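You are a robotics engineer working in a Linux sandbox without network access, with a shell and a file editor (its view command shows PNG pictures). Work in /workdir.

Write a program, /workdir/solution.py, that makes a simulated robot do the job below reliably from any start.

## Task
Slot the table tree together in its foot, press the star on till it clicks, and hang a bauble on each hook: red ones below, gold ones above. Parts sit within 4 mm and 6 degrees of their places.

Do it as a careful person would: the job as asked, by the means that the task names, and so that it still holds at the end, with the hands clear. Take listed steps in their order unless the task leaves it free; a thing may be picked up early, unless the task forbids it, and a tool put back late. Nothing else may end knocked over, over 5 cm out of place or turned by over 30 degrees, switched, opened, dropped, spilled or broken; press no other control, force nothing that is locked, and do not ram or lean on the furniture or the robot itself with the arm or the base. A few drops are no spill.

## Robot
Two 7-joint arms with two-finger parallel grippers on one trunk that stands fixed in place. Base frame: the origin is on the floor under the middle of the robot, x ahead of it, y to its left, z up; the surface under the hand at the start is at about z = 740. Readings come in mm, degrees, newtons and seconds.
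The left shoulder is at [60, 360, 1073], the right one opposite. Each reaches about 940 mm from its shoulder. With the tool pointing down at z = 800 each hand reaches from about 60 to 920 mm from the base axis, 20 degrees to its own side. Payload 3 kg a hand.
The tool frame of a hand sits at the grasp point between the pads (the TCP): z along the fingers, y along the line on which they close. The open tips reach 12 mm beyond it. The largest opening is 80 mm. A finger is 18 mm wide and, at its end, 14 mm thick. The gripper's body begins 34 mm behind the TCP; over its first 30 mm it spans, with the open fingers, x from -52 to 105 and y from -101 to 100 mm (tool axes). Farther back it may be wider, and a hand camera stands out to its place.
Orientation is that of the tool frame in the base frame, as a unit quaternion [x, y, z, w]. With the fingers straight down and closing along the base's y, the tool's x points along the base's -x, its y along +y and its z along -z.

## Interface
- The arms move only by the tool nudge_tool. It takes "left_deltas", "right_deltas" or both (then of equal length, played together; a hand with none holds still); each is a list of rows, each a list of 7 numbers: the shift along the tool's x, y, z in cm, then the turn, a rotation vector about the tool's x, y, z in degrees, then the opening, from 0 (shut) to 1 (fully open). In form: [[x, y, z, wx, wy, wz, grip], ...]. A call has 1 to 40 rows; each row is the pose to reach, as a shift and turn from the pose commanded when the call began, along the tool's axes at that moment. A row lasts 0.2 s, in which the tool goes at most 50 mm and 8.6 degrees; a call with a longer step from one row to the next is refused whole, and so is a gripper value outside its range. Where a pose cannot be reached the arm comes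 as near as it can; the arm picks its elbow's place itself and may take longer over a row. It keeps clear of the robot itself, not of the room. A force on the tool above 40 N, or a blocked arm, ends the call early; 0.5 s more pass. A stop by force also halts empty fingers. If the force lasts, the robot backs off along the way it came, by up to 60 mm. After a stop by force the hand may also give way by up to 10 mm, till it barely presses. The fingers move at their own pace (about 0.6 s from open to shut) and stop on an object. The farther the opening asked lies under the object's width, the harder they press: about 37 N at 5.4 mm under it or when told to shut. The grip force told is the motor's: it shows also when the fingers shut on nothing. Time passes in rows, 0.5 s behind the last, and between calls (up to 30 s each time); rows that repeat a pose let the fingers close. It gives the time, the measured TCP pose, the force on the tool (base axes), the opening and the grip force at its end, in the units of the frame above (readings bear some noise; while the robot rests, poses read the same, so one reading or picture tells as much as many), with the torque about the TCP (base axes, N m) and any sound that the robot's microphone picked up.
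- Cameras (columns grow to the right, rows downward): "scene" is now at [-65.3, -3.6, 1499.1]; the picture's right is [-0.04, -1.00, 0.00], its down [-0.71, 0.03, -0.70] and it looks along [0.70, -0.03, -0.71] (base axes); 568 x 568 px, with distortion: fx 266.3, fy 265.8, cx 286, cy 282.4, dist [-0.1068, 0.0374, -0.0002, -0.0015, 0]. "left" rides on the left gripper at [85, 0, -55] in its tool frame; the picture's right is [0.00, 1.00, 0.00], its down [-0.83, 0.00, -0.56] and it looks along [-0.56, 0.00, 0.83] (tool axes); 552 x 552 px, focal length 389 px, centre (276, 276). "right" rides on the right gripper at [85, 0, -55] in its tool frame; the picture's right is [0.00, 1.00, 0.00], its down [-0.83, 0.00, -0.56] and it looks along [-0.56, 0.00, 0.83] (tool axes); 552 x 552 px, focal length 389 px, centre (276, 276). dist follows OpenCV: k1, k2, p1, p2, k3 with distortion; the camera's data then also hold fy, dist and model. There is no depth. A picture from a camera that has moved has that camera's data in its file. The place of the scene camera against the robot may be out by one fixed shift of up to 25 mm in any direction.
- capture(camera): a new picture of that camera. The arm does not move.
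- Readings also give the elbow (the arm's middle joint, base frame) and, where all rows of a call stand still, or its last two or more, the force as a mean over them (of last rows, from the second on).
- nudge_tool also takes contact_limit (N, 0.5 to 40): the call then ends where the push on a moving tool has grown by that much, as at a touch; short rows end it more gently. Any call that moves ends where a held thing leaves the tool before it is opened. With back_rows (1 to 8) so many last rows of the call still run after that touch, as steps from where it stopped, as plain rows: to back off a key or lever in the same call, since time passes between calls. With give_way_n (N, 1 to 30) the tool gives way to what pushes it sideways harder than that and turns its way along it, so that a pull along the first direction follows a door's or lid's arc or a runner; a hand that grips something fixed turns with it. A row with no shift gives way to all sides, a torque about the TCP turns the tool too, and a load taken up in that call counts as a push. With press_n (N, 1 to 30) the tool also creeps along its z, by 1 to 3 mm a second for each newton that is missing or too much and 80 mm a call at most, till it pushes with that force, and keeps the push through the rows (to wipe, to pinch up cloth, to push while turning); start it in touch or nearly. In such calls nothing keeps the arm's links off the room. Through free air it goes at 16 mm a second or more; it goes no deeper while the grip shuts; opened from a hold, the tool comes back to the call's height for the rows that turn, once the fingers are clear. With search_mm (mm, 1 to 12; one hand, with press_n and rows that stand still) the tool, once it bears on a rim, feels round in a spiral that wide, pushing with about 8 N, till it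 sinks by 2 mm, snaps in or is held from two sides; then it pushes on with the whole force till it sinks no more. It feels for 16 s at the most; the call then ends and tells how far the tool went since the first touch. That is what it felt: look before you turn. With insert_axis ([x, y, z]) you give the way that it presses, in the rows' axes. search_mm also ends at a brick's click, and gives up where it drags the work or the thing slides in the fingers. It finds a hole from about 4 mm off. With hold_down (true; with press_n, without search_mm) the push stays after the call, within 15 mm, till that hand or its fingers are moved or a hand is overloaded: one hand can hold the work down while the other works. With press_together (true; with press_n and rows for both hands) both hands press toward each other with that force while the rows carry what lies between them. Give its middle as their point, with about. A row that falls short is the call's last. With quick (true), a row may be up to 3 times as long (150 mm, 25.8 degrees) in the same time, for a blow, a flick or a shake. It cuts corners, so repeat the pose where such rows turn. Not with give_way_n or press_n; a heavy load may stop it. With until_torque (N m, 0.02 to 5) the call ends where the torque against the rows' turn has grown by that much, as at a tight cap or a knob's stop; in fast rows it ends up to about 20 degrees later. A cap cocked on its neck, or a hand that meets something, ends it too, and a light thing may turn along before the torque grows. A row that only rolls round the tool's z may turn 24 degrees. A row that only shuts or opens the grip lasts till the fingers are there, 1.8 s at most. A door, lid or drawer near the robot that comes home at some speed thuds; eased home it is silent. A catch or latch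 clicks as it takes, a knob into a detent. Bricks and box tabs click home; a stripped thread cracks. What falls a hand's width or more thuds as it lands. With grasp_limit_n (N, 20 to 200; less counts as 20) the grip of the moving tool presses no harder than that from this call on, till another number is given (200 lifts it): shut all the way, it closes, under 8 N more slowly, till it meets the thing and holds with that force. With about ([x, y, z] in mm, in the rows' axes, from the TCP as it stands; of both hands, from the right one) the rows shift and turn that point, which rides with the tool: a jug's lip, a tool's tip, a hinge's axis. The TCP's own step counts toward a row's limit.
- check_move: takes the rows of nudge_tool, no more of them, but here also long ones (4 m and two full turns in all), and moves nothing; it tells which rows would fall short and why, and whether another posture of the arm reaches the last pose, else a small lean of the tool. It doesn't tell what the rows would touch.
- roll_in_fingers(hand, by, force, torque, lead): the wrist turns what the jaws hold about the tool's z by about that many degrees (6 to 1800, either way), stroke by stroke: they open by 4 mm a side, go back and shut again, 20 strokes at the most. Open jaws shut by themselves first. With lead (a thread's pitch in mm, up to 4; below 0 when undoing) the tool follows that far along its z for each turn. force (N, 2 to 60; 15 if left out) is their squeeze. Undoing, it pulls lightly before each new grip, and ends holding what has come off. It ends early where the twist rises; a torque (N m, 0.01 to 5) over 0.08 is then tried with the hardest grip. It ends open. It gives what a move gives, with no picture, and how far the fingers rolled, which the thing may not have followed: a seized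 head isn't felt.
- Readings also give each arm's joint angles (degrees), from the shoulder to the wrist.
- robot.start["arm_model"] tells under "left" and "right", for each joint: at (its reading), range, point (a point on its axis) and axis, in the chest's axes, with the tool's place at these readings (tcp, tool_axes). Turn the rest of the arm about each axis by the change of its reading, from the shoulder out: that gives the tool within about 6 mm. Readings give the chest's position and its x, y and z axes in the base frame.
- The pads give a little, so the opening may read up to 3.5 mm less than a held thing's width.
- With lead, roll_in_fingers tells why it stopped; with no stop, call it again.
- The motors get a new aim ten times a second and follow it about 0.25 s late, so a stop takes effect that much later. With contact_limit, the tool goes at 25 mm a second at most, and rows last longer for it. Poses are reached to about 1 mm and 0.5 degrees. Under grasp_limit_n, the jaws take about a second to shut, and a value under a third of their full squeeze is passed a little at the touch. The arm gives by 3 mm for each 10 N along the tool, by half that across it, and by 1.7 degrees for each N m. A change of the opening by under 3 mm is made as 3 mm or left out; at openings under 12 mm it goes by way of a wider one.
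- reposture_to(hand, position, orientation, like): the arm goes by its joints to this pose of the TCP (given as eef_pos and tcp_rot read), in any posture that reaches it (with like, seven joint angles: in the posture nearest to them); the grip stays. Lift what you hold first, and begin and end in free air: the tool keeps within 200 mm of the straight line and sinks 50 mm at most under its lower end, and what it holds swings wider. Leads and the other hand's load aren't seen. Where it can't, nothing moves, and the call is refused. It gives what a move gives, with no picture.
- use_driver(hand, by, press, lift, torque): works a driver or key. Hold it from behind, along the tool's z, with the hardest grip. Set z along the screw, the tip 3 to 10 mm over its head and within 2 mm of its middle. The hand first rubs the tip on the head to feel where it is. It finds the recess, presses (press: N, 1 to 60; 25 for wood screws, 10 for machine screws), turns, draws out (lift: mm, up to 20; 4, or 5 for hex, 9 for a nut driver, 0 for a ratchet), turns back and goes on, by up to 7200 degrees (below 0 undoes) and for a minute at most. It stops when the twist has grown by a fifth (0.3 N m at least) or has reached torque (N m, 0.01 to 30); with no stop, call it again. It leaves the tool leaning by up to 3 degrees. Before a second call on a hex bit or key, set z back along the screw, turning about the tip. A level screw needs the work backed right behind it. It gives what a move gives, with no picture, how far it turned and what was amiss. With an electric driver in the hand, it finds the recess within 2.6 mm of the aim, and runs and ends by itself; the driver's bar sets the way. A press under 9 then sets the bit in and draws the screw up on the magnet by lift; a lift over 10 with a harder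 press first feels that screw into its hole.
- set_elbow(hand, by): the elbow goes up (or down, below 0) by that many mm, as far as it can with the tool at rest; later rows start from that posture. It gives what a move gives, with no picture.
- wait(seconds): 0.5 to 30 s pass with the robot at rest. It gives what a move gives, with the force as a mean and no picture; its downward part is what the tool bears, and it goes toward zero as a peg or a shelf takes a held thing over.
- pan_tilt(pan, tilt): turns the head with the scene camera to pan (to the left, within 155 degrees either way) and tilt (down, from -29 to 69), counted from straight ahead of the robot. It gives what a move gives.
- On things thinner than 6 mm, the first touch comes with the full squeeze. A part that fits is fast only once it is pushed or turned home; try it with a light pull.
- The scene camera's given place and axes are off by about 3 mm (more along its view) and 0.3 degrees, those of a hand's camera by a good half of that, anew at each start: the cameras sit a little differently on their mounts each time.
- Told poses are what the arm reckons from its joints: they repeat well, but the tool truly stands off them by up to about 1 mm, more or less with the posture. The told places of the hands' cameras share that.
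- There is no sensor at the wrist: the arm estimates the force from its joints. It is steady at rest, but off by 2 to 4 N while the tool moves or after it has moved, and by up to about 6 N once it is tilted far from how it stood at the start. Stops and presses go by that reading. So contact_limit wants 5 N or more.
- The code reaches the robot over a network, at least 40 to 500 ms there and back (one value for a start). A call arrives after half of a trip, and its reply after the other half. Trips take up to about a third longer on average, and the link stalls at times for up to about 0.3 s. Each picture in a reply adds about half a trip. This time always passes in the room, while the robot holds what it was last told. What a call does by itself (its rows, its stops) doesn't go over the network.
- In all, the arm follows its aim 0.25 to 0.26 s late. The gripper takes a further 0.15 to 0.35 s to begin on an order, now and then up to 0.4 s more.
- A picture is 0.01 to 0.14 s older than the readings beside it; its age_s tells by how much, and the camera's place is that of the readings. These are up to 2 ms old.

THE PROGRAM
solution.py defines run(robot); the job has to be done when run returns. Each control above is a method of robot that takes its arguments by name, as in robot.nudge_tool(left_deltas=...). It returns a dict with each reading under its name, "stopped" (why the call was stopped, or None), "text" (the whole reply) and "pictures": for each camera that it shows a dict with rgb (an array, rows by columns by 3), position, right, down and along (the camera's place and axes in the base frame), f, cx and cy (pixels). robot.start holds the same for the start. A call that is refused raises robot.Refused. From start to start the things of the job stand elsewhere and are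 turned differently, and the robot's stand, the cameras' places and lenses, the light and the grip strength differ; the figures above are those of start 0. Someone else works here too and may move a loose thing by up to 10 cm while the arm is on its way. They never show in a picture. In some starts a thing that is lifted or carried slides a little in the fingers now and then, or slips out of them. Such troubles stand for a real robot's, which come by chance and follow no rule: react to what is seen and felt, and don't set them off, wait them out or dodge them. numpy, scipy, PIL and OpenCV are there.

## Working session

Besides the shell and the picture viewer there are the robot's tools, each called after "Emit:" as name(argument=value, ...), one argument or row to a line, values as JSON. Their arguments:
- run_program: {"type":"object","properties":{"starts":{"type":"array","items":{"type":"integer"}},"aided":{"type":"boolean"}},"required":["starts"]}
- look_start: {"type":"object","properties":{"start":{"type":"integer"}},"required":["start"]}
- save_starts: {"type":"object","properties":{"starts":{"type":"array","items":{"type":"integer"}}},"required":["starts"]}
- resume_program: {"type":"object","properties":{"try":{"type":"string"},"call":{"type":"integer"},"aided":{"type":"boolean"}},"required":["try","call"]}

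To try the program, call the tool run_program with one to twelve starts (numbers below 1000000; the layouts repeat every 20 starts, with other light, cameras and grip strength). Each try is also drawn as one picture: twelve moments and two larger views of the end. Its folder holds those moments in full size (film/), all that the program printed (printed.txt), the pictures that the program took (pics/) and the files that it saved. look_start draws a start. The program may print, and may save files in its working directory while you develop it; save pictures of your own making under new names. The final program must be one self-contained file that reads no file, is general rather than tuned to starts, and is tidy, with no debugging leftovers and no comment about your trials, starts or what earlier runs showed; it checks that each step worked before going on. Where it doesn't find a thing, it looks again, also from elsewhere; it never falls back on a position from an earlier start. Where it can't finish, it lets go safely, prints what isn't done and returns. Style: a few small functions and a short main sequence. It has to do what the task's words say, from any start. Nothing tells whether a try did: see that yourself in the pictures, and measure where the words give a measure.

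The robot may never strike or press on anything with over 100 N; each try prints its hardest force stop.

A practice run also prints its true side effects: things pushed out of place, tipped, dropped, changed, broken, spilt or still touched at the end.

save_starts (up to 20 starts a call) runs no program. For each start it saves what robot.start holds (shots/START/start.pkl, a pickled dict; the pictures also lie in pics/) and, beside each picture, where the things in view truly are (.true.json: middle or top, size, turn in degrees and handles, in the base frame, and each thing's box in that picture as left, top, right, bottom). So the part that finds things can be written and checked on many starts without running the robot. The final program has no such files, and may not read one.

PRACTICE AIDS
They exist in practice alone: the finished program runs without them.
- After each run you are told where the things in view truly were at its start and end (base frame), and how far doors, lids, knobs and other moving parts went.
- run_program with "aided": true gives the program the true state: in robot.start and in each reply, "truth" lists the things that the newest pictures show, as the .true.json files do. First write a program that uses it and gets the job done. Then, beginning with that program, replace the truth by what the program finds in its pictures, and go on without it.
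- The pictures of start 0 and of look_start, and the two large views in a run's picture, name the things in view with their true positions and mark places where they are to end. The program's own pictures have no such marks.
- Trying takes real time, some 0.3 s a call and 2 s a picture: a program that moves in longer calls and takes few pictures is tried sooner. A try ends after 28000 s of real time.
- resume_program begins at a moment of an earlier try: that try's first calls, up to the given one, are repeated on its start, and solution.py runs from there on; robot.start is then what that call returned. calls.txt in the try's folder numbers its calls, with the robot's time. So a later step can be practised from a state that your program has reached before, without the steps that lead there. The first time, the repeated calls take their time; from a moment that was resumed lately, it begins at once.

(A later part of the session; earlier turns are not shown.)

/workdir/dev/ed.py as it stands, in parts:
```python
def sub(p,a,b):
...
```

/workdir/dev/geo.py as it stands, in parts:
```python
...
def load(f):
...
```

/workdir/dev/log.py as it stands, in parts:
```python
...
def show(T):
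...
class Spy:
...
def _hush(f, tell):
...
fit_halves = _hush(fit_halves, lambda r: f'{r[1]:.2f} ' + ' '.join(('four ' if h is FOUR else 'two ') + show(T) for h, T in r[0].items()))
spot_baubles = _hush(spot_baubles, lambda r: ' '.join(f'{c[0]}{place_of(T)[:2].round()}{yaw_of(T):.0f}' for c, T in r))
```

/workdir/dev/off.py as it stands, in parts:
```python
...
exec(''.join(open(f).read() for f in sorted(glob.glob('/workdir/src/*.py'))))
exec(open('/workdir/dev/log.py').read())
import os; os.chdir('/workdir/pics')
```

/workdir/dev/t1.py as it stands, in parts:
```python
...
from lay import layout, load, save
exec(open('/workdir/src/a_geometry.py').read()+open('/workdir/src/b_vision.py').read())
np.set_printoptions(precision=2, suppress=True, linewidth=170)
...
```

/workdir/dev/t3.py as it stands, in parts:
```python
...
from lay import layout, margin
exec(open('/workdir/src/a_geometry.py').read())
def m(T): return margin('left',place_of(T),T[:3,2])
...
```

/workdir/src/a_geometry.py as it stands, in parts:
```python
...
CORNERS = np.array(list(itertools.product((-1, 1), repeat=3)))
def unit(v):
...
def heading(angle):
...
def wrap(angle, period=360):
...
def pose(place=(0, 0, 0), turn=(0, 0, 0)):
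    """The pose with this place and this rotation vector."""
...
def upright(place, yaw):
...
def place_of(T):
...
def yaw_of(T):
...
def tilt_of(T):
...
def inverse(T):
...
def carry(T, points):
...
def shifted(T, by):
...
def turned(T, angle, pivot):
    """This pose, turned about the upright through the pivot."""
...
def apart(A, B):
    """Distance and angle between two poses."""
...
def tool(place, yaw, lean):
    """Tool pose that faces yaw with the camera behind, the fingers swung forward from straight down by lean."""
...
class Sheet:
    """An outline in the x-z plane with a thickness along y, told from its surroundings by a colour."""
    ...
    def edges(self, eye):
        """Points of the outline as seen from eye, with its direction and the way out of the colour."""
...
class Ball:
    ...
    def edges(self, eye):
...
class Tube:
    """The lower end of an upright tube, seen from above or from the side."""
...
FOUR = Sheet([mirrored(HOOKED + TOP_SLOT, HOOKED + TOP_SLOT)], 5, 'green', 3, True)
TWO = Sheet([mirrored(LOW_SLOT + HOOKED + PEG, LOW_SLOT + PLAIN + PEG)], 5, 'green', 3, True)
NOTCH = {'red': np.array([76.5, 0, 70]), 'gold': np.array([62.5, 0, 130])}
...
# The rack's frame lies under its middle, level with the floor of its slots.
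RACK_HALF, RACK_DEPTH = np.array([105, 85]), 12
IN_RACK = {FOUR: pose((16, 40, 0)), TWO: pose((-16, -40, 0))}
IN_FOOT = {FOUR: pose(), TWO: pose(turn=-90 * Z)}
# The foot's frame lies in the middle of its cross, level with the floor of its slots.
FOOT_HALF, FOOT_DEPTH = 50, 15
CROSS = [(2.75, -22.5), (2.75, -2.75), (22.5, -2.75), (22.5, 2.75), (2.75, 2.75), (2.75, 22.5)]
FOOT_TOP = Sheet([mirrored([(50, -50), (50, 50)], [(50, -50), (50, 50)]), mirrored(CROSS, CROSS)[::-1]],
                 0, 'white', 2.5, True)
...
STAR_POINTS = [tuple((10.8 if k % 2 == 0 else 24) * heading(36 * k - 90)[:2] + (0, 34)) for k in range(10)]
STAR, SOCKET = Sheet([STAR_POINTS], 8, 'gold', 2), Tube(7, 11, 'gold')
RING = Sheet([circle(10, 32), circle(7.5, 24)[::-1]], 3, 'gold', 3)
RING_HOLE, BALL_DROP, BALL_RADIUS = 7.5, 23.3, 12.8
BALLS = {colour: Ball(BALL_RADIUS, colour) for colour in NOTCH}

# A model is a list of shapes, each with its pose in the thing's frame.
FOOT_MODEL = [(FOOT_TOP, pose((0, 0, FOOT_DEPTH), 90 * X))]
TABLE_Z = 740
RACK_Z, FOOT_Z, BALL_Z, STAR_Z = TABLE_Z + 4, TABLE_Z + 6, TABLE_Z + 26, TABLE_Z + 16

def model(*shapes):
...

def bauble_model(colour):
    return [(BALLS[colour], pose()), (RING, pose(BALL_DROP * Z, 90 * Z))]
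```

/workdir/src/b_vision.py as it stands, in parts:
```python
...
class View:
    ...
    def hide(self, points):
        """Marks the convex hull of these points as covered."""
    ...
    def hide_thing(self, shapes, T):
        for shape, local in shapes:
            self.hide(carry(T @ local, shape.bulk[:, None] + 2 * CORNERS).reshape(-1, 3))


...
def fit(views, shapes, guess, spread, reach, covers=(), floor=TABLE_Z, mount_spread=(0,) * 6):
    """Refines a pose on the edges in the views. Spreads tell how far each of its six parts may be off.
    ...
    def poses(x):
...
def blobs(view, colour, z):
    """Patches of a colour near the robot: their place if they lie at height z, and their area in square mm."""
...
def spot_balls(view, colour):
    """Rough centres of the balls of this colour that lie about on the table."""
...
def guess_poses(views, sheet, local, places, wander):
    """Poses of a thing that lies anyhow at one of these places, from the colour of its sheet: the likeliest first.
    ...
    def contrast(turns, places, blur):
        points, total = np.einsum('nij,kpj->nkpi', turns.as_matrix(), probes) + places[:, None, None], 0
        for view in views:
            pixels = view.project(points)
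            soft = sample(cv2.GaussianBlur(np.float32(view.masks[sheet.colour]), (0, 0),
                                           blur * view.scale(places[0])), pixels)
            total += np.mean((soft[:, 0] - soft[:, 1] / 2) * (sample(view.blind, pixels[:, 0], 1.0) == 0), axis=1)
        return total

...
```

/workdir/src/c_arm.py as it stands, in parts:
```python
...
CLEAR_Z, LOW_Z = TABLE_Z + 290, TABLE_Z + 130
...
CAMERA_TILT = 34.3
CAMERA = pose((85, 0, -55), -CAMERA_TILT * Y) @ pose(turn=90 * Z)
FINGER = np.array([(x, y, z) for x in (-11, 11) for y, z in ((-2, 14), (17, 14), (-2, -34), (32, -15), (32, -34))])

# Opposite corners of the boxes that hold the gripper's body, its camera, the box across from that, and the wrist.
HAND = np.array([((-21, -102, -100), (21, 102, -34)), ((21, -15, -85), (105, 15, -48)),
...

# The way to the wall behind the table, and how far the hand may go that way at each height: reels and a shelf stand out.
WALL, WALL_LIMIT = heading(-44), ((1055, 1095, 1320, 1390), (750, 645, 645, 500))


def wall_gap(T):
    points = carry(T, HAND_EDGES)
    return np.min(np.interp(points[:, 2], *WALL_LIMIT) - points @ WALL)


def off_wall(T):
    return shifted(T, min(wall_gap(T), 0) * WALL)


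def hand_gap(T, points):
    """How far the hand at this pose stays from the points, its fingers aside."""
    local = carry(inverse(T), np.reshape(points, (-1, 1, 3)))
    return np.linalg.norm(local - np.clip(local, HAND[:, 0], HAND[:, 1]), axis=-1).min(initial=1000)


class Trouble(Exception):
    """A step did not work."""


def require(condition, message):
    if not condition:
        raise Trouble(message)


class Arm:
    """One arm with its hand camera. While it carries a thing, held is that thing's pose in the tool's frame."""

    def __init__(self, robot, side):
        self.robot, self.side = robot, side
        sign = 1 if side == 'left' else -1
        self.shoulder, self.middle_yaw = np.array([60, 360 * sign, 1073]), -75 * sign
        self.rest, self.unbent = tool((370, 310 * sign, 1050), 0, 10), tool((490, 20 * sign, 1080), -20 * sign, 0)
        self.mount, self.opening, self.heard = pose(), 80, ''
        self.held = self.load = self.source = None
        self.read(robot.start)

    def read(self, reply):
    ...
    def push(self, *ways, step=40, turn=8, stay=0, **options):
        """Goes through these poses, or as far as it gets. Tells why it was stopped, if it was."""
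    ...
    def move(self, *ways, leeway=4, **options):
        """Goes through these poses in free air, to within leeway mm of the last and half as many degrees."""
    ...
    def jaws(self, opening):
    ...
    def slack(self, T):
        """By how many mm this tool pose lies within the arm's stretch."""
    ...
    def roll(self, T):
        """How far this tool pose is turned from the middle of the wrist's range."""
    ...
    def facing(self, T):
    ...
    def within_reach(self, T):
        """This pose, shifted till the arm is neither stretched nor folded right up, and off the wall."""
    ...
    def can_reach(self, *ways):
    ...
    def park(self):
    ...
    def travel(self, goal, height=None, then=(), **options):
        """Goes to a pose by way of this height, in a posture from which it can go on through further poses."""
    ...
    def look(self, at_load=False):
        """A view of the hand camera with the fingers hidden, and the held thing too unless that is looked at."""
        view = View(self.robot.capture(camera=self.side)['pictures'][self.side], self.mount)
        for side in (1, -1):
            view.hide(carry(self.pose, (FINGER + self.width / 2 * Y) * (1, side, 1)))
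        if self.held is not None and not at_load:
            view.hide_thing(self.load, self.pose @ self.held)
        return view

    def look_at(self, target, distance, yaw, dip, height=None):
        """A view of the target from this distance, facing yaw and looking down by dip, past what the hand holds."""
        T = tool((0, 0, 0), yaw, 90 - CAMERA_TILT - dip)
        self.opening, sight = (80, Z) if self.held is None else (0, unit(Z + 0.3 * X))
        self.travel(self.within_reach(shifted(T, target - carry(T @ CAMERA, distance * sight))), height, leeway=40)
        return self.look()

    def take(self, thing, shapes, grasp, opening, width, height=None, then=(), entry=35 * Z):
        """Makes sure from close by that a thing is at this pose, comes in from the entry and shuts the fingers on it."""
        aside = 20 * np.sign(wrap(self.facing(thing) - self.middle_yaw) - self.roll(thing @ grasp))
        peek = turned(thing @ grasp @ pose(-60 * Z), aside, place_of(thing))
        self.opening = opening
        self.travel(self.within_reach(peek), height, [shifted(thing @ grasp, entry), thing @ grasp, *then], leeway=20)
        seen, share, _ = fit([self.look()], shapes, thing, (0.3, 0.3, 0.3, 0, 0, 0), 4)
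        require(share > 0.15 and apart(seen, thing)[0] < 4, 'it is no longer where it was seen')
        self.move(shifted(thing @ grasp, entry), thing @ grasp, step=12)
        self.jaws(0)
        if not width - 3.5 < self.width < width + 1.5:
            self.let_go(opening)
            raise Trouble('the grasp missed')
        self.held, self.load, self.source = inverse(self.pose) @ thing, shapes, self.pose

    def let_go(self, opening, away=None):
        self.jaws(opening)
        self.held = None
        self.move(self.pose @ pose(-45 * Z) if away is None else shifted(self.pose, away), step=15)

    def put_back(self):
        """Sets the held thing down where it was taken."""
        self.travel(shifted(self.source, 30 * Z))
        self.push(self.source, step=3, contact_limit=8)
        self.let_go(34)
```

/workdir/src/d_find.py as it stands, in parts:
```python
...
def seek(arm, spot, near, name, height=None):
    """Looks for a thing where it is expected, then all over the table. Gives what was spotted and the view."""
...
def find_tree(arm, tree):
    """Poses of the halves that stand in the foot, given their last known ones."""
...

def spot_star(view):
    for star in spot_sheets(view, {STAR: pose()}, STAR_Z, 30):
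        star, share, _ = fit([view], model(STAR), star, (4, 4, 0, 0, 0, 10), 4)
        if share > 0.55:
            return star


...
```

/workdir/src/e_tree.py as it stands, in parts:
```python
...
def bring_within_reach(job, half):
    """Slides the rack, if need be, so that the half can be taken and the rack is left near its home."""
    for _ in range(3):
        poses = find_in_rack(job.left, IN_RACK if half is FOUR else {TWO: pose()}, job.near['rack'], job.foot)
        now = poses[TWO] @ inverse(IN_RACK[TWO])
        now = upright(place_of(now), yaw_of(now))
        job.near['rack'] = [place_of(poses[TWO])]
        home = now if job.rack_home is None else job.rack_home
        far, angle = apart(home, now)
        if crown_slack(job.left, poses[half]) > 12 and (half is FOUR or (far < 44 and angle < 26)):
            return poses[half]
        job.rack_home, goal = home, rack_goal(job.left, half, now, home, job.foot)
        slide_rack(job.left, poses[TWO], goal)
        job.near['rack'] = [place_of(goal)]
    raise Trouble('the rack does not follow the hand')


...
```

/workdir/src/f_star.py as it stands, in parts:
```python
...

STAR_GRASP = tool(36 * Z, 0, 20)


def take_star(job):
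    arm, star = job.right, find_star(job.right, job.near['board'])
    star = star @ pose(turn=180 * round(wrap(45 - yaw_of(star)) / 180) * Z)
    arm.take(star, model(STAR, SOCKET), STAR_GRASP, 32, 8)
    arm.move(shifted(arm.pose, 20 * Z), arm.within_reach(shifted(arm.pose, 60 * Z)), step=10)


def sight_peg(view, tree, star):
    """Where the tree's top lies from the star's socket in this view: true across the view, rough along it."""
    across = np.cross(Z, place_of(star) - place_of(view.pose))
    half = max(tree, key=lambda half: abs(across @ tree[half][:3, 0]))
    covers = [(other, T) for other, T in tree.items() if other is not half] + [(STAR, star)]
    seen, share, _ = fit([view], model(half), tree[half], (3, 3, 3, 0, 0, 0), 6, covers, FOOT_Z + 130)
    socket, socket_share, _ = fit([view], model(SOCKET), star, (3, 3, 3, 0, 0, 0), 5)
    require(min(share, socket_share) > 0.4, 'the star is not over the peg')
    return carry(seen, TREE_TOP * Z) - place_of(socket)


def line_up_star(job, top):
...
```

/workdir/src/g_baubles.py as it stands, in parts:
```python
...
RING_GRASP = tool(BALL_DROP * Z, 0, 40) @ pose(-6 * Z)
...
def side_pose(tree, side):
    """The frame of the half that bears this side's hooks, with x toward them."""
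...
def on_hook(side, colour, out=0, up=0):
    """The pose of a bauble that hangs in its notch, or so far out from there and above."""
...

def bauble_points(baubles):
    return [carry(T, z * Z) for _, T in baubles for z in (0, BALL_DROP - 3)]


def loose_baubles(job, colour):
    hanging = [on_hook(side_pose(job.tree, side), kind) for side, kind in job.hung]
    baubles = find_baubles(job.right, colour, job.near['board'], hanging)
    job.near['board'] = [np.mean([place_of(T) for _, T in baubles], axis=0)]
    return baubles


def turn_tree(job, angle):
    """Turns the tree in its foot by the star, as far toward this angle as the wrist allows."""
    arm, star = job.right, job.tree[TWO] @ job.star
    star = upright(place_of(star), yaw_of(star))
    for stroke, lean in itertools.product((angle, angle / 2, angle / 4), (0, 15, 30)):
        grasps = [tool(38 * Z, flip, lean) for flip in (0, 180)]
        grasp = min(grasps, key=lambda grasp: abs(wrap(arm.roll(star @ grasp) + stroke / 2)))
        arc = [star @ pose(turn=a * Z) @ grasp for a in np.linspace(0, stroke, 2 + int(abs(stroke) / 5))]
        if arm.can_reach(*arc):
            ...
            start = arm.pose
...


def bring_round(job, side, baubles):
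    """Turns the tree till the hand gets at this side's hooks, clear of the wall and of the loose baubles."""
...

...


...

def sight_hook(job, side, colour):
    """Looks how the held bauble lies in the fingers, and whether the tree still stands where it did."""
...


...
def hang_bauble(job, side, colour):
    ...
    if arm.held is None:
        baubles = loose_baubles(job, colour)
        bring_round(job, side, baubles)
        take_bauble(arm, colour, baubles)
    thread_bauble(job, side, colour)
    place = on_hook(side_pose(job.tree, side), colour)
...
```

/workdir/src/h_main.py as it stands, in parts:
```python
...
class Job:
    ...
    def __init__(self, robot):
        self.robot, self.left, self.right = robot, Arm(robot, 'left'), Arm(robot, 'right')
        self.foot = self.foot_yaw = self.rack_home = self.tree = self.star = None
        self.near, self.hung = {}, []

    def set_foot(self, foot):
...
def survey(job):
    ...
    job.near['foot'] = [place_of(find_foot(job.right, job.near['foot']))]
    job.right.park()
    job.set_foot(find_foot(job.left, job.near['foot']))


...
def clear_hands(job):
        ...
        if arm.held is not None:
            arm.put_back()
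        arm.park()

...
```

```bash
cd /workdir && cp -r src src_bak1 && python - <<'EOF'
exec(open('/workdir/dev/ed.py').read())
# ---- geometry
p='src/a_geometry.py'
sub(p,"RACK_HALF, RACK_DEPTH = np.array([105, 85]), 12\n","RACK_BLOCK = CORNERS * (105, 85, 12)\n")
sub(p,"FOOT_HALF, FOOT_DEPTH = 50, 15\n","FOOT_HALF, FOOT_DEPTH = 50, 15\nFOOT_BLOCK = CORNERS * (FOOT_HALF, FOOT_HALF, FOOT_DEPTH)\n")
sub(p,"STAR, SOCKET = Sheet([STAR_POINTS], 8, 'gold', 2), Tube(7, 11, 'gold')\n",
"STAR, SOCKET = Sheet([STAR_POINTS], 8, 'gold', 2), Tube(7, 11, 'gold')\nSTAR_SHADOW = Sheet([[(7, 0), (7, 18.9), *STAR_POINTS[1:], (-7, 18.9), (-7, 0)]], 8, 'gold', 3)\n")
sub(p,"# A model is a list","""# The board's frame lies in the middle of its top.
BOARD_BLOCK, SEAT_HEIGHT = CORNERS * (95, 95, 8) - 8 * Z, 10
SEATS = {'red': np.array([(0, 0, 0), (60, -60, 0), (-60, -60, 0)]),
         'gold': np.array([(60, 0, 0), (-60, 0, 0), (0, -60, 0)])}

# A model is a list""")
sub(p,"RACK_Z, FOOT_Z, BALL_Z, STAR_Z = TABLE_Z + 4, TABLE_Z + 6, TABLE_Z + 26, TABLE_Z + 16","RACK_Z, FOOT_Z, BOARD_Z = TABLE_Z + 4, TABLE_Z + 6, TABLE_Z + 16\nBALL_Z = BOARD_Z + SEAT_HEIGHT")
sub(p,"def bauble_model(colour):","""def bulk_of(shapes, T):
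    \"\"\"Points round each shape of a thing at this pose.\"\"\"
    return [carry(T @ local, shape.bulk) for shape, local in shapes]


def bauble_model(colour):""")
# ---- vision
p='src/b_vision.py'
sub(p,"""        for shape, local in shapes:
            self.hide(carry(T @ local, shape.bulk[:, None] + 2 * CORNERS).reshape(-1, 3))
""","""        for points in bulk_of(shapes, T):
            self.hide((points[:, None] + 2 * CORNERS).reshape(-1, 3))
""")
sub(p,"""        points, total = np.einsum('nij,kpj->nkpi', turns.as_matrix(), probes) + places[:, None, None], 0
""","""        points = np.einsum('nij,kpj->nkpi', turns.as_matrix(), probes) + places[:, None, None]
        total = 0.1 * np.minimum(points[:, 0, :, 2].min(axis=1) - TABLE_Z + 2, 0) / blur
""")
# ---- arm
p='src/c_arm.py'
s=open(p).read()
a=s.index('# Opposite corners'); b=s.index('class Trouble')
s=s[:a]+'''# The way to the wall behind the table, and how far the hand may go that way at each height: reels and a shelf stand out.
WALL, WALL_LIMIT = heading(-44), ((1055, 1095, 1320, 1390), (750, 645, 645, 500))


def filled(*boxes):
    """Points all through these boxes, each given by opposite corners."""
    return np.array([point for low, high in boxes for point in itertools.product(
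        *(np.linspace(a, b, 2 + (b - a) // 12) for a, b in zip(low, high)))])


# The gripper's body, its camera, the box across from that, and the wrist; then a finger of the shut hand.
HAND = filled(((-21, -102, -100), (21, 102, -34)), ((21, -15, -85), (105, 15, -48)),
              ((-52, -12, -80), (-21, 12, -46)), ((-42, -42, -272), (42, 42, -100)))
FINGER = filled(((-9, 0, -15), (9, 14, 12)), ((-9, 0, -34), (9, 30, -15)))


def fingers(T, opening):
    return [carry(T, (FINGER + opening / 2 * Y) * (1, side, 1)) for side in (1, -1)]


def wall_gap(T):
    points = carry(T, HAND)
    return np.min(np.interp(points[:, 2], *WALL_LIMIT) - points @ WALL)


def off_wall(T):
    return shifted(T, min(wall_gap(T), 0) * WALL)


class Relief:
    """A map of heights over the table, made of the hulls of these sets of points."""

    def __init__(self, things):
        heights = np.full((700, 700), TABLE_Z, np.float32)
        for points in sorted(things, key=lambda points: points[:, 2].max()):
            cv2.fillConvexPoly(heights, cv2.convexHull(self.cells(points)), points[:, 2].max())
        self.heights = cv2.dilate(heights, np.ones((3, 3)))

    @staticmethod
    def cells(points):
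        return np.int32(points[:, :2] / 2 + (0.5, 350.5)).clip(0, 699)

    def below(self, points):
        """By how much the map lies below all these points."""
        columns, rows = self.cells(points).T
        return np.min(points[:, 2] - self.heights[rows, columns])

    def room(self, T, opening):
        """The room under the hand at this pose, less 3 mm for all but the fingers."""
        return min(self.below(carry(T, HAND)) - 3, *map(self.below, fingers(T, opening)))


'''+s[b:]
open(p,'w').write(s)
sub(p,"FINGER = np.array([(x, y, z) for x in (-11, 11) for y, z in ((-2, 14), (17, 14), (-2, -34), (32, -15), (32, -34))])\n","")
sub(p,"""    def __init__(self, robot, side):
        self.robot, self.side = robot, side
""","""    def __init__(self, robot, side, relief):
        self.robot, self.side, self.relief = robot, side, relief
""")
sub(p,"""        for side in (1, -1):
            view.hide(carry(self.pose, (FINGER + self.width / 2 * Y) * (1, side, 1)))
""","""        for points in fingers(self.pose, self.width):
            view.hide((points[:, None] + 2 * CORNERS).reshape(-1, 3))
""")
s=open(p).read()
a=s.index('    def look_at('); b=s.index('    def let_go')
s=s[:a]+'''    def look_at(self, target, distance, yaw, dip, height=None):
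        """A view of the target from this distance or more, facing yaw and looking down by dip, past the load."""
        T, relief = tool((0, 0, 0), yaw, 90 - CAMERA_TILT - dip), self.relief()
        self.opening, sight = (80, Z) if self.held is None else (0, unit(Z + 0.3 * X))
        goals = [self.within_reach(shifted(T, target - carry(T @ CAMERA, (distance + more) * sight)))
                 for more in range(0, 241, 20)]
        self.travel(next((T for T in goals if relief.room(T, 80) > 15), goals[-1]), height, leeway=40)
        return self.look()

    def peek(self, T):
        """A pose short of this tool pose, from which the camera sees past the fingers."""
        aside = 20 * np.sign(wrap(self.facing(T) - self.middle_yaw) - self.roll(T))
        return self.within_reach(turned(T @ pose(-60 * Z), aside, place_of(T)))

    def fits(self, relief, T, opening):
        """Whether the hand gets at this pose from above, clear of the wall and of the things in the relief."""
        return (relief.room(T, opening) > 0 and wall_gap(T) > 0 and 8 < self.slack(T) < 490
                and relief.room(self.peek(T), opening) > 5)

    def take(self, thing, shapes, grasp, opening, width, height=None, then=(), entry=35 * Z):
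        """Makes sure from close by that a thing is at this pose, comes in from the entry and shuts the fingers."""
        goal, self.opening = thing @ grasp, opening
        self.travel(self.peek(goal), height, [shifted(goal, entry), goal, *then], leeway=20)
        seen, share, _ = fit([self.look()], shapes, thing, (0.3, 0.3, 0.3, 0, 0, 0), 4)
        require(share > 0.15 and apart(seen, thing)[0] < 4, 'it is no longer where it was seen')
        self.move(shifted(goal, entry), step=12)
        self.push(goal, step=5, stay=1, contact_limit=10)
        require(apart(self.pose, goal)[0] < 4, 'something is in the way of the hand')
        self.jaws(0)
        if not width - 3.5 < self.width < width + 1.5:
            self.let_go(opening)
            raise Trouble('the grasp missed')
        self.held, self.load, self.source = inverse(self.pose) @ thing, shapes, self.pose

    def lift(self):
        self.move(shifted(self.pose, 20 * Z), self.within_reach(shifted(self.pose, 60 * Z)), step=15, leeway=20)

'''+s[b:]
a=s.index('    def put_back(')
s=s[:a]+'''    def set_down(self, T):
        """Lowers the held thing till the tool is at this pose or it touches, and lets it go."""
        self.travel(shifted(T, 30 * Z), then=[T])
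        self.push(shifted(T, -1.5 * Z), step=2, contact_limit=6)
        self.let_go(min(self.width + 16, 80))


'''
open(p,'w').write(s)

# ---- finding
p='src/d_find.py'
s=open(p).read()
a=s.index('def spot_star')
s=s[:a]+'''def two_views(arm, target, distance, height=None):
    return [arm.look_at(target, distance, arm.facing(pose(target)) + aside, 52, height) for aside in (-28, 28)]


def spot_anyhow(views, shapes, sheet, middle, places):
    """The best pose of a thing whose middle is near one of these places, and the share of its edges found."""
    guesses = guess_poses(views, sheet, pose(-middle * Z), places, middle / 6)
    tried = [fit(views, shapes, T @ pose(-middle * Z), (3, 3, 3, 4, 4, 4), 2 + middle / 20)[:2] for T in guesses]
    return max(tried, key=lambda fitted: fitted[1])


def find_star(arm, near):
    def spot(view):
        places = [p for z in (TABLE_Z + 5, BOARD_Z + 30) for p, area in blobs(view, 'gold', z) if 300 < area < 3000]
        tried = [spot_anyhow([view], model(STAR, SOCKET), STAR_SHADOW, 30, [p]) for p in places]
        star, share = max(tried, key=lambda fitted: fitted[1], default=(None, 0))
        return carry(star, 30 * Z) if share > 0.55 else None

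    middle, view = seek(arm, spot, near, 'star')
    star, share = spot_anyhow([view] + two_views(arm, middle, 200), model(STAR, SOCKET), STAR_SHADOW, 30, [middle])
    require(share > 0.5, 'the star does not show clearly')
    return star


def spot_baubles(views, hanging):
    """The baubles that lie about in these views, each as its colour and its pose, apart from the hanging ones."""
    for view, (colour, T) in itertools.product(views, hanging):
        view.hide_thing(bauble_model(colour), T)
    balls = []
    for colour in NOTCH:
        tried = [fit(views, model(BALLS[colour]), pose(centre), (4, 4, 8, 0, 0, 0), 8)
                 for view in views for centre in spot_balls(view, colour)]
        for ball, share, _ in sorted(tried, key=lambda fitted: -fitted[1]):
            if share > 0.45 and abs(ball[2, 3] - BALL_Z) < 20 and all(apart(ball, T)[0] > 15 for _, T in balls):
                balls.append((colour, ball))
    for view, (colour, ball) in itertools.product(views, balls):
        if colour == 'gold':
            view.hide(carry(ball, 1.1 * BALLS[colour].edges(place_of(view.pose) - place_of(ball))[0]))
    rings = [(colour, guess_poses(views, *bauble_model(colour)[1], [place_of(ball)], 0)[0]) for colour, ball in balls]
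    return [(colour, fit(views, bauble_model(colour)[1:], T, (0.3, 0.3, 0.3, 4, 4, 6), 2.5)[0]) for colour, T in rings]


def place_board(baubles):
    """The pose of the board that has the most of these baubles in its seats."""
    def misfit(T):
        return sum(np.linalg.norm(carry(T, SEATS[colour] + SEAT_HEIGHT * Z) - place_of(ball), axis=1).min().clip(0, 20)
                   for colour, ball in baubles)

    return min((upright((*ball[:2, 3], BOARD_Z), yaw) for _, ball in baubles for yaw in range(360)), key=misfit)


def find_board(arm, near):
    """The board's pose and the baubles on it."""
    def spot(view):
        centres = spot_balls(view, 'red') + spot_balls(view, 'gold')
        return np.median(centres, axis=0) if len(centres) > 3 else None

    middle, _ = seek(arm, spot, near, 'bauble board')
    baubles = spot_baubles(two_views(arm, middle, 320), [])
    require(len(baubles) > 3, 'the baubles do not show clearly')
    return place_board(baubles), baubles


'''
open(p,'w').write(s)

# ---- star
p='src/f_star.py'
s=open(p).read()
a=s.index('STAR_GRASP = '); b=s.index('def sight_peg')
s=s[:a]+'''STAR_GRASP = tool(36 * Z, 0, 20)
FREE_SPOTS = np.array([(x, y, 0) for y in (60, 30, 80) for x in (40, -40, 70, -70)])


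def take_star(job):
    """Lifts the star by its faces. If it lies, it is first stood on a free part of the board."""
    arm, near = job.right, [place_of(job.board) + 20 * Z]
    for _ in range(3):
        star = find_star(arm, near)
        star = star @ pose(turn=180 * round(wrap(45 - yaw_of(star)) / 180) * Z)
        for T in (star, star @ pose(turn=180 * Z)):
            if arm.fits(job.relief(), T @ STAR_GRASP, 32):
                arm.take(T, model(STAR, SOCKET), STAR_GRASP, 32, 8)
                return arm.lift()
        goals = [upright(spot, yaw) for spot in carry(job.board, FREE_SPOTS) for yaw in range(0, 360, 30)]
        plans = [(grasp, goals) for grasp in edge_grasps(job.relief(), star, 41.4, 45.6)]
        stand_up(arm, job.relief(), star, model(STAR, SOCKET), 45.6, plans)
    raise Trouble('the star does not stay standing')


'''+s[b:]
open(p,'w').write(s)

open('src/d_g_stand.py','w').write('''# ---------------------------------------------------------------- standing up what has fallen

def edge_grasps(relief, thing, height, width):
    """Grasps across a lying sheet, on its edges at this height, with the fingertips just clear of what it lies on."""
    grasps = []
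    for side, lean in itertools.product((90, -90), range(-75, 76, 5)):
        T = thing @ tool(height * Z, side, lean) @ pose(-10 * Z)
        low = min(map(relief.below, fingers(T, width + 16)))
        if low > -4:
            grasps.append(inverse(thing) @ shifted(T, max(0.5 - low, 0) * Z))
    return sorted(grasps, key=lambda grasp: (thing @ grasp)[2, 2])


def plan_stand(arm, relief, thing, opening, plans):
    """The first of these grasps that the hand has room for, with those of its goals that it has room at."""
    for grasp, goals in plans:
        if arm.fits(relief, thing @ grasp, opening):
            goals = [T for T in goals if relief.room(T @ grasp, opening) > 0 and arm.fits(relief, T @ grasp, opening)]
            if goals and arm.can_reach(thing @ grasp):
                return grasp, sorted(goals, key=lambda T: abs(arm.roll(T @ grasp)) - arm.slack(T @ grasp) / 10)
    raise Trouble('the hand has no room to pick it up')


def stand_up(arm, relief, thing, shapes, width, plans):
    """Takes a thing that has fallen and sets it down anew. A plan is a grasp with the poses that it may go to."""
    grasp, goals = plan_stand(arm, relief, thing, width + 16, plans)
    arm.take(thing, shapes, grasp, width + 16, width)
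    arm.lift()
    goal = next((T for T in goals[:40] if arm.can_reach(T @ inverse(arm.held))), goals[0])
    arm.set_down(goal @ inverse(arm.held))


''')

# ---- baubles
p='src/g_baubles.py'
s=open(p).read()
a=s.index('def bauble_points'); b=s.index('def turn_tree')
s=s[:a]+'''def loose_baubles(job, colour):
    """The baubles on the board or near it, and if none of them has this colour, those where one turns up."""
    def spot(view):
        return next((place_of(T) for kind, T in spot_baubles([view], job.hanging()) if kind == colour), None)

    baubles = spot_baubles(two_views(job.right, place_of(job.board), 320), job.hanging())
    if colour not in dict(baubles):
        place, _ = seek(job.right, spot, [], colour + ' bauble')
        baubles.append((colour, pose(place)))
    return baubles


'''+s[b:]
sub_=lambda a,b: None
a=s.index('def bring_round'); b=s.index('def sight_hook')
s=s[:a]+'''def bring_round(job, side):
    """Turns the tree till the hand gets at this side's hooks, clear of the wall and of the loose baubles."""
    def room(T):
        hands = [on_hook(T, colour, out) @ RING_GRASP for colour in NOTCH for out in (0, 20, 40)]
        return min(min(relief.room(H, 32), wall_gap(H), job.right.slack(H) - 10) for H in hands)

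    ahead, relief = job.right.facing(job.tree[FOUR]) + 180, Relief(job.low_things())
    for _ in range(4):
        now = side_pose(job.tree, side)
        if abs(wrap(yaw_of(now) - ahead)) < 45 and room(now) > 3:
            return
        liked = job.foot_yaw if side == 'near' else ahead
        ways = [ahead + turn for turn in range(-40, 41, 5)]
        way = min(ways, key=lambda way: (-min(room(upright(place_of(now), way)), 12), abs(wrap(way - liked))))
        turn_tree(job, wrap(way - yaw_of(now) - 60) + 60)
        job.tree = find_tree(job.right, job.tree)
    raise Trouble('the tree does not come round')


def ring_toward_hand(job, bauble):
    """The bauble's pose with the side of its ring toward the hand that the hand gets at, if there is one."""
    T = bauble @ pose(turn=180 * round(wrap(30 - yaw_of(bauble)) / 180) * Z)
    sides = [T, T @ pose(turn=180 * Z)] if tilt_of(T) > 15 else [T]
    return next((T for T in sides if job.right.fits(job.relief(bauble), T @ RING_GRASP, 34)), None)


def stand_bauble(job, colour, bauble):
    """Takes a bauble by its ball and sets it in a free seat, as nearly upright as the hand can."""
    def grip(place, yaw, lean):
        return tool(place, yaw, lean) @ pose(-6 * Z)

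    def tilt(yaw, lean, end):
        return tilt_of(grip(place_of(bauble), 0, end) @ inverse(grip(place_of(bauble), yaw, lean)) @ bauble)

    def plan(yaw, lean, end):
        grasp = inverse(bauble) @ grip(place_of(bauble), yaw, lean)
        return grasp, (grip(seat, way, end) @ inverse(grasp) for seat in seats for way in range(0, 360, 30))

    relief, leans = job.relief(bauble), range(-40, 21, 10)
    seats = carry(job.board, np.vstack(list(SEATS.values())) + (SEAT_HEIGHT + 2) * Z)
    seats = [seat for seat in seats if relief.below(seat + 20 * CORNERS * (1, 1, 0)) > 0]
    moves = sorted(itertools.product(range(0, 360, 15), leans, leans),
                   key=lambda move: tilt(*move) + 0.2 * np.linalg.norm(move[1:]))
    stand_up(job.right, relief, bauble, bauble_model(colour), 2 * BALL_RADIUS, itertools.starmap(plan, moves))


def take_bauble(job, side, colour):
    """Brings this side of the tree round, and lifts the bauble of this colour that the hand gets at best."""
    arm = job.right
    for _ in range(5):
        job.loose = loose_baubles(job, colour)
        bring_round(job, side)
        chosen = min((T for kind, T in job.loose if kind == colour),
                     key=lambda T: (ring_toward_hand(job, T) is None, tilt_of(T) > 15, place_of(T) @ heading(30)))
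        height = LOW_Z if apart(chosen, job.board)[0] < 100 else None
        seen = [T for kind, T in spot_baubles(two_views(arm, carry(chosen, 8 * Z), 180, height), job.hanging())
                if kind == colour and apart(T, chosen)[0] < 25]
        require(seen, 'the bauble is no longer where it was seen')
        bauble = ring_toward_hand(job, seen[0])
        if bauble is not None:
            arm.take(bauble, bauble_model(colour), RING_GRASP, 34, 20, height)
            job.loose = [(kind, T) for kind, T in job.loose if T is not chosen]
            return arm.lift()
        stand_bauble(job, colour, seen[0])
    raise Trouble('the bauble does not stay standing')


'''+s[b:]
open(p,'w').write(s)
sub(p,"""        baubles = loose_baubles(job, colour)
        bring_round(job, side, baubles)
        take_bauble(arm, colour, baubles)
""","""        take_bauble(job, side, colour)
""")

# ---- main
p='src/h_main.py'
sub(p,"""        self.robot, self.left, self.right = robot, Arm(robot, 'left'), Arm(robot, 'right')
        self.foot = self.foot_yaw = self.rack_home = self.tree = self.star = None
        self.near, self.hung = {}, []
""","""        self.robot, self.left, self.right = robot, Arm(robot, 'left', self.relief), Arm(robot, 'right', self.relief)
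        self.foot = self.foot_yaw = self.rack = self.rack_home = self.board = self.star = None
        self.near, self.tree, self.loose, self.hung = {}, {}, [], []

    def hanging(self):
        return [(colour, on_hook(side_pose(self.tree, side), colour)) for side, colour in self.hung]

    def low_things(self, but=None):
        \"\"\"Sets of points round the foot, the rack, the board and the loose baubles but the one at this pose.\"\"\"
        blocks = [(self.tree.get(FOUR, self.foot), FOOT_BLOCK), (self.rack, RACK_BLOCK), (self.board, BOARD_BLOCK)]
        things = [carry(upright(place_of(T), yaw_of(T)), block) for T, block in blocks if T is not None]
        return things + [points for colour, T in self.loose if but is None or apart(T, but)[0] > 20
                         for points in bulk_of(bauble_model(colour), T)]

    def relief(self, but=None):
        tree = [(model(half), T) for half, T in self.tree.items()]
        tree += [(bauble_model(colour), T) for colour, T in self.hanging()]
        if self.star is not None:
            tree.append((model(STAR), self.tree[TWO] @ self.star))
        return Relief(self.low_things(but) + [points for thing in tree for points in bulk_of(*thing)])
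""")
sub(p,"""    job.right.park()
""","""    job.board, job.loose = find_board(job.right, job.near['board'])
    job.right.park()
""")
sub(p,"arm.put_back()","arm.set_down(arm.source)")
sub('src/e_tree.py',"        job.near['rack'] = [place_of(poses[TWO])]\n","        job.rack, job.near['rack'] = now, [place_of(poses[TWO])]\n")
EOF
cat > dev/main.py <<'EOF'
_run, _succeeds = run, succeeds
import builtins, time, pickle
_log = open('log.txt', 'w')
NAMES = {FOUR: 'four', TWO: 'two'}
def print(*a):
    builtins.print(*a, file=_log, flush=True)
    t = ' '.join(map(str, a))
    if t.split(':')[0] in ('survey', 'stand_four', 'slot_two', 'press_star', 'hang_bauble', 'clear_hands', 'check_tree', 'Not done', 'DROP') or t.startswith('The tree'): builtins.print(t[:110])
def save(job):
    d = {k: v for k, v in job.__dict__.items() if k not in ('robot', 'left', 'right')}
    for k in ('tree', 'racked'):
        if k in d: d[k] = {NAMES[h]: T for h, T in d[k].items()}
    d['mounts'] = (job.left.mount, job.right.mount)
    pickle.dump(d, open(f'state{job.robot.n}.pkl', 'wb'))
def restore(job, path):
    d = pickle.load(open(path, 'rb'))
    job.left.mount, job.right.mount = d.pop('mounts')
    for k in ('tree', 'racked'):
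        if d.get(k) is not None: d[k] = {FOUR if h in ('four', True) else TWO: T for h, T in d[k].items()}
    job.__dict__.update({k: v for k, v in d.items() if v is not None})
    for arm in (job.left, job.right): arm.opening = 80 if arm.width > 60 else 34
def succeeds(job, step, *d):
    print(f'== {step.__name__} {d} call {job.robot.n} t {job.robot.t}')
    save(job); job.robot.step = step.__name__
    return _succeeds(job, step, *d)
def run(robot):
    robot = Spy(robot); robot.verbose = True
    _run(robot)
EOF
python - <<'EOF'
exec(open('/workdir/dev/ed.py').read())
sub('dev/log.py',"f'{c[0]}{place_of(T)[:2].round()}{yaw_of(T):.0f}'","f'{c[0]}{place_of(T).round()}y{yaw_of(T):.0f}t{tilt_of(T):.0f}'")
s=open('/workdir/dev/log.py').read()
s+="spot_anyhow = _hush(spot_anyhow, lambda r: f'{r[1]:.2f} {show(r[0])}')\n"
open('/workdir/dev/log.py','w').write(s)
EOF
grep -n "STAR_Z\|RACK_HALF\|RACK_DEPTH\|hand_gap\|HAND_EDGES\|put_back" src/*.py; python build.py dev/log.py dev/main.py && python -m pyflakes solution.py 2>&1 | head
```

```text
python3.13: No module named pyflakes
```

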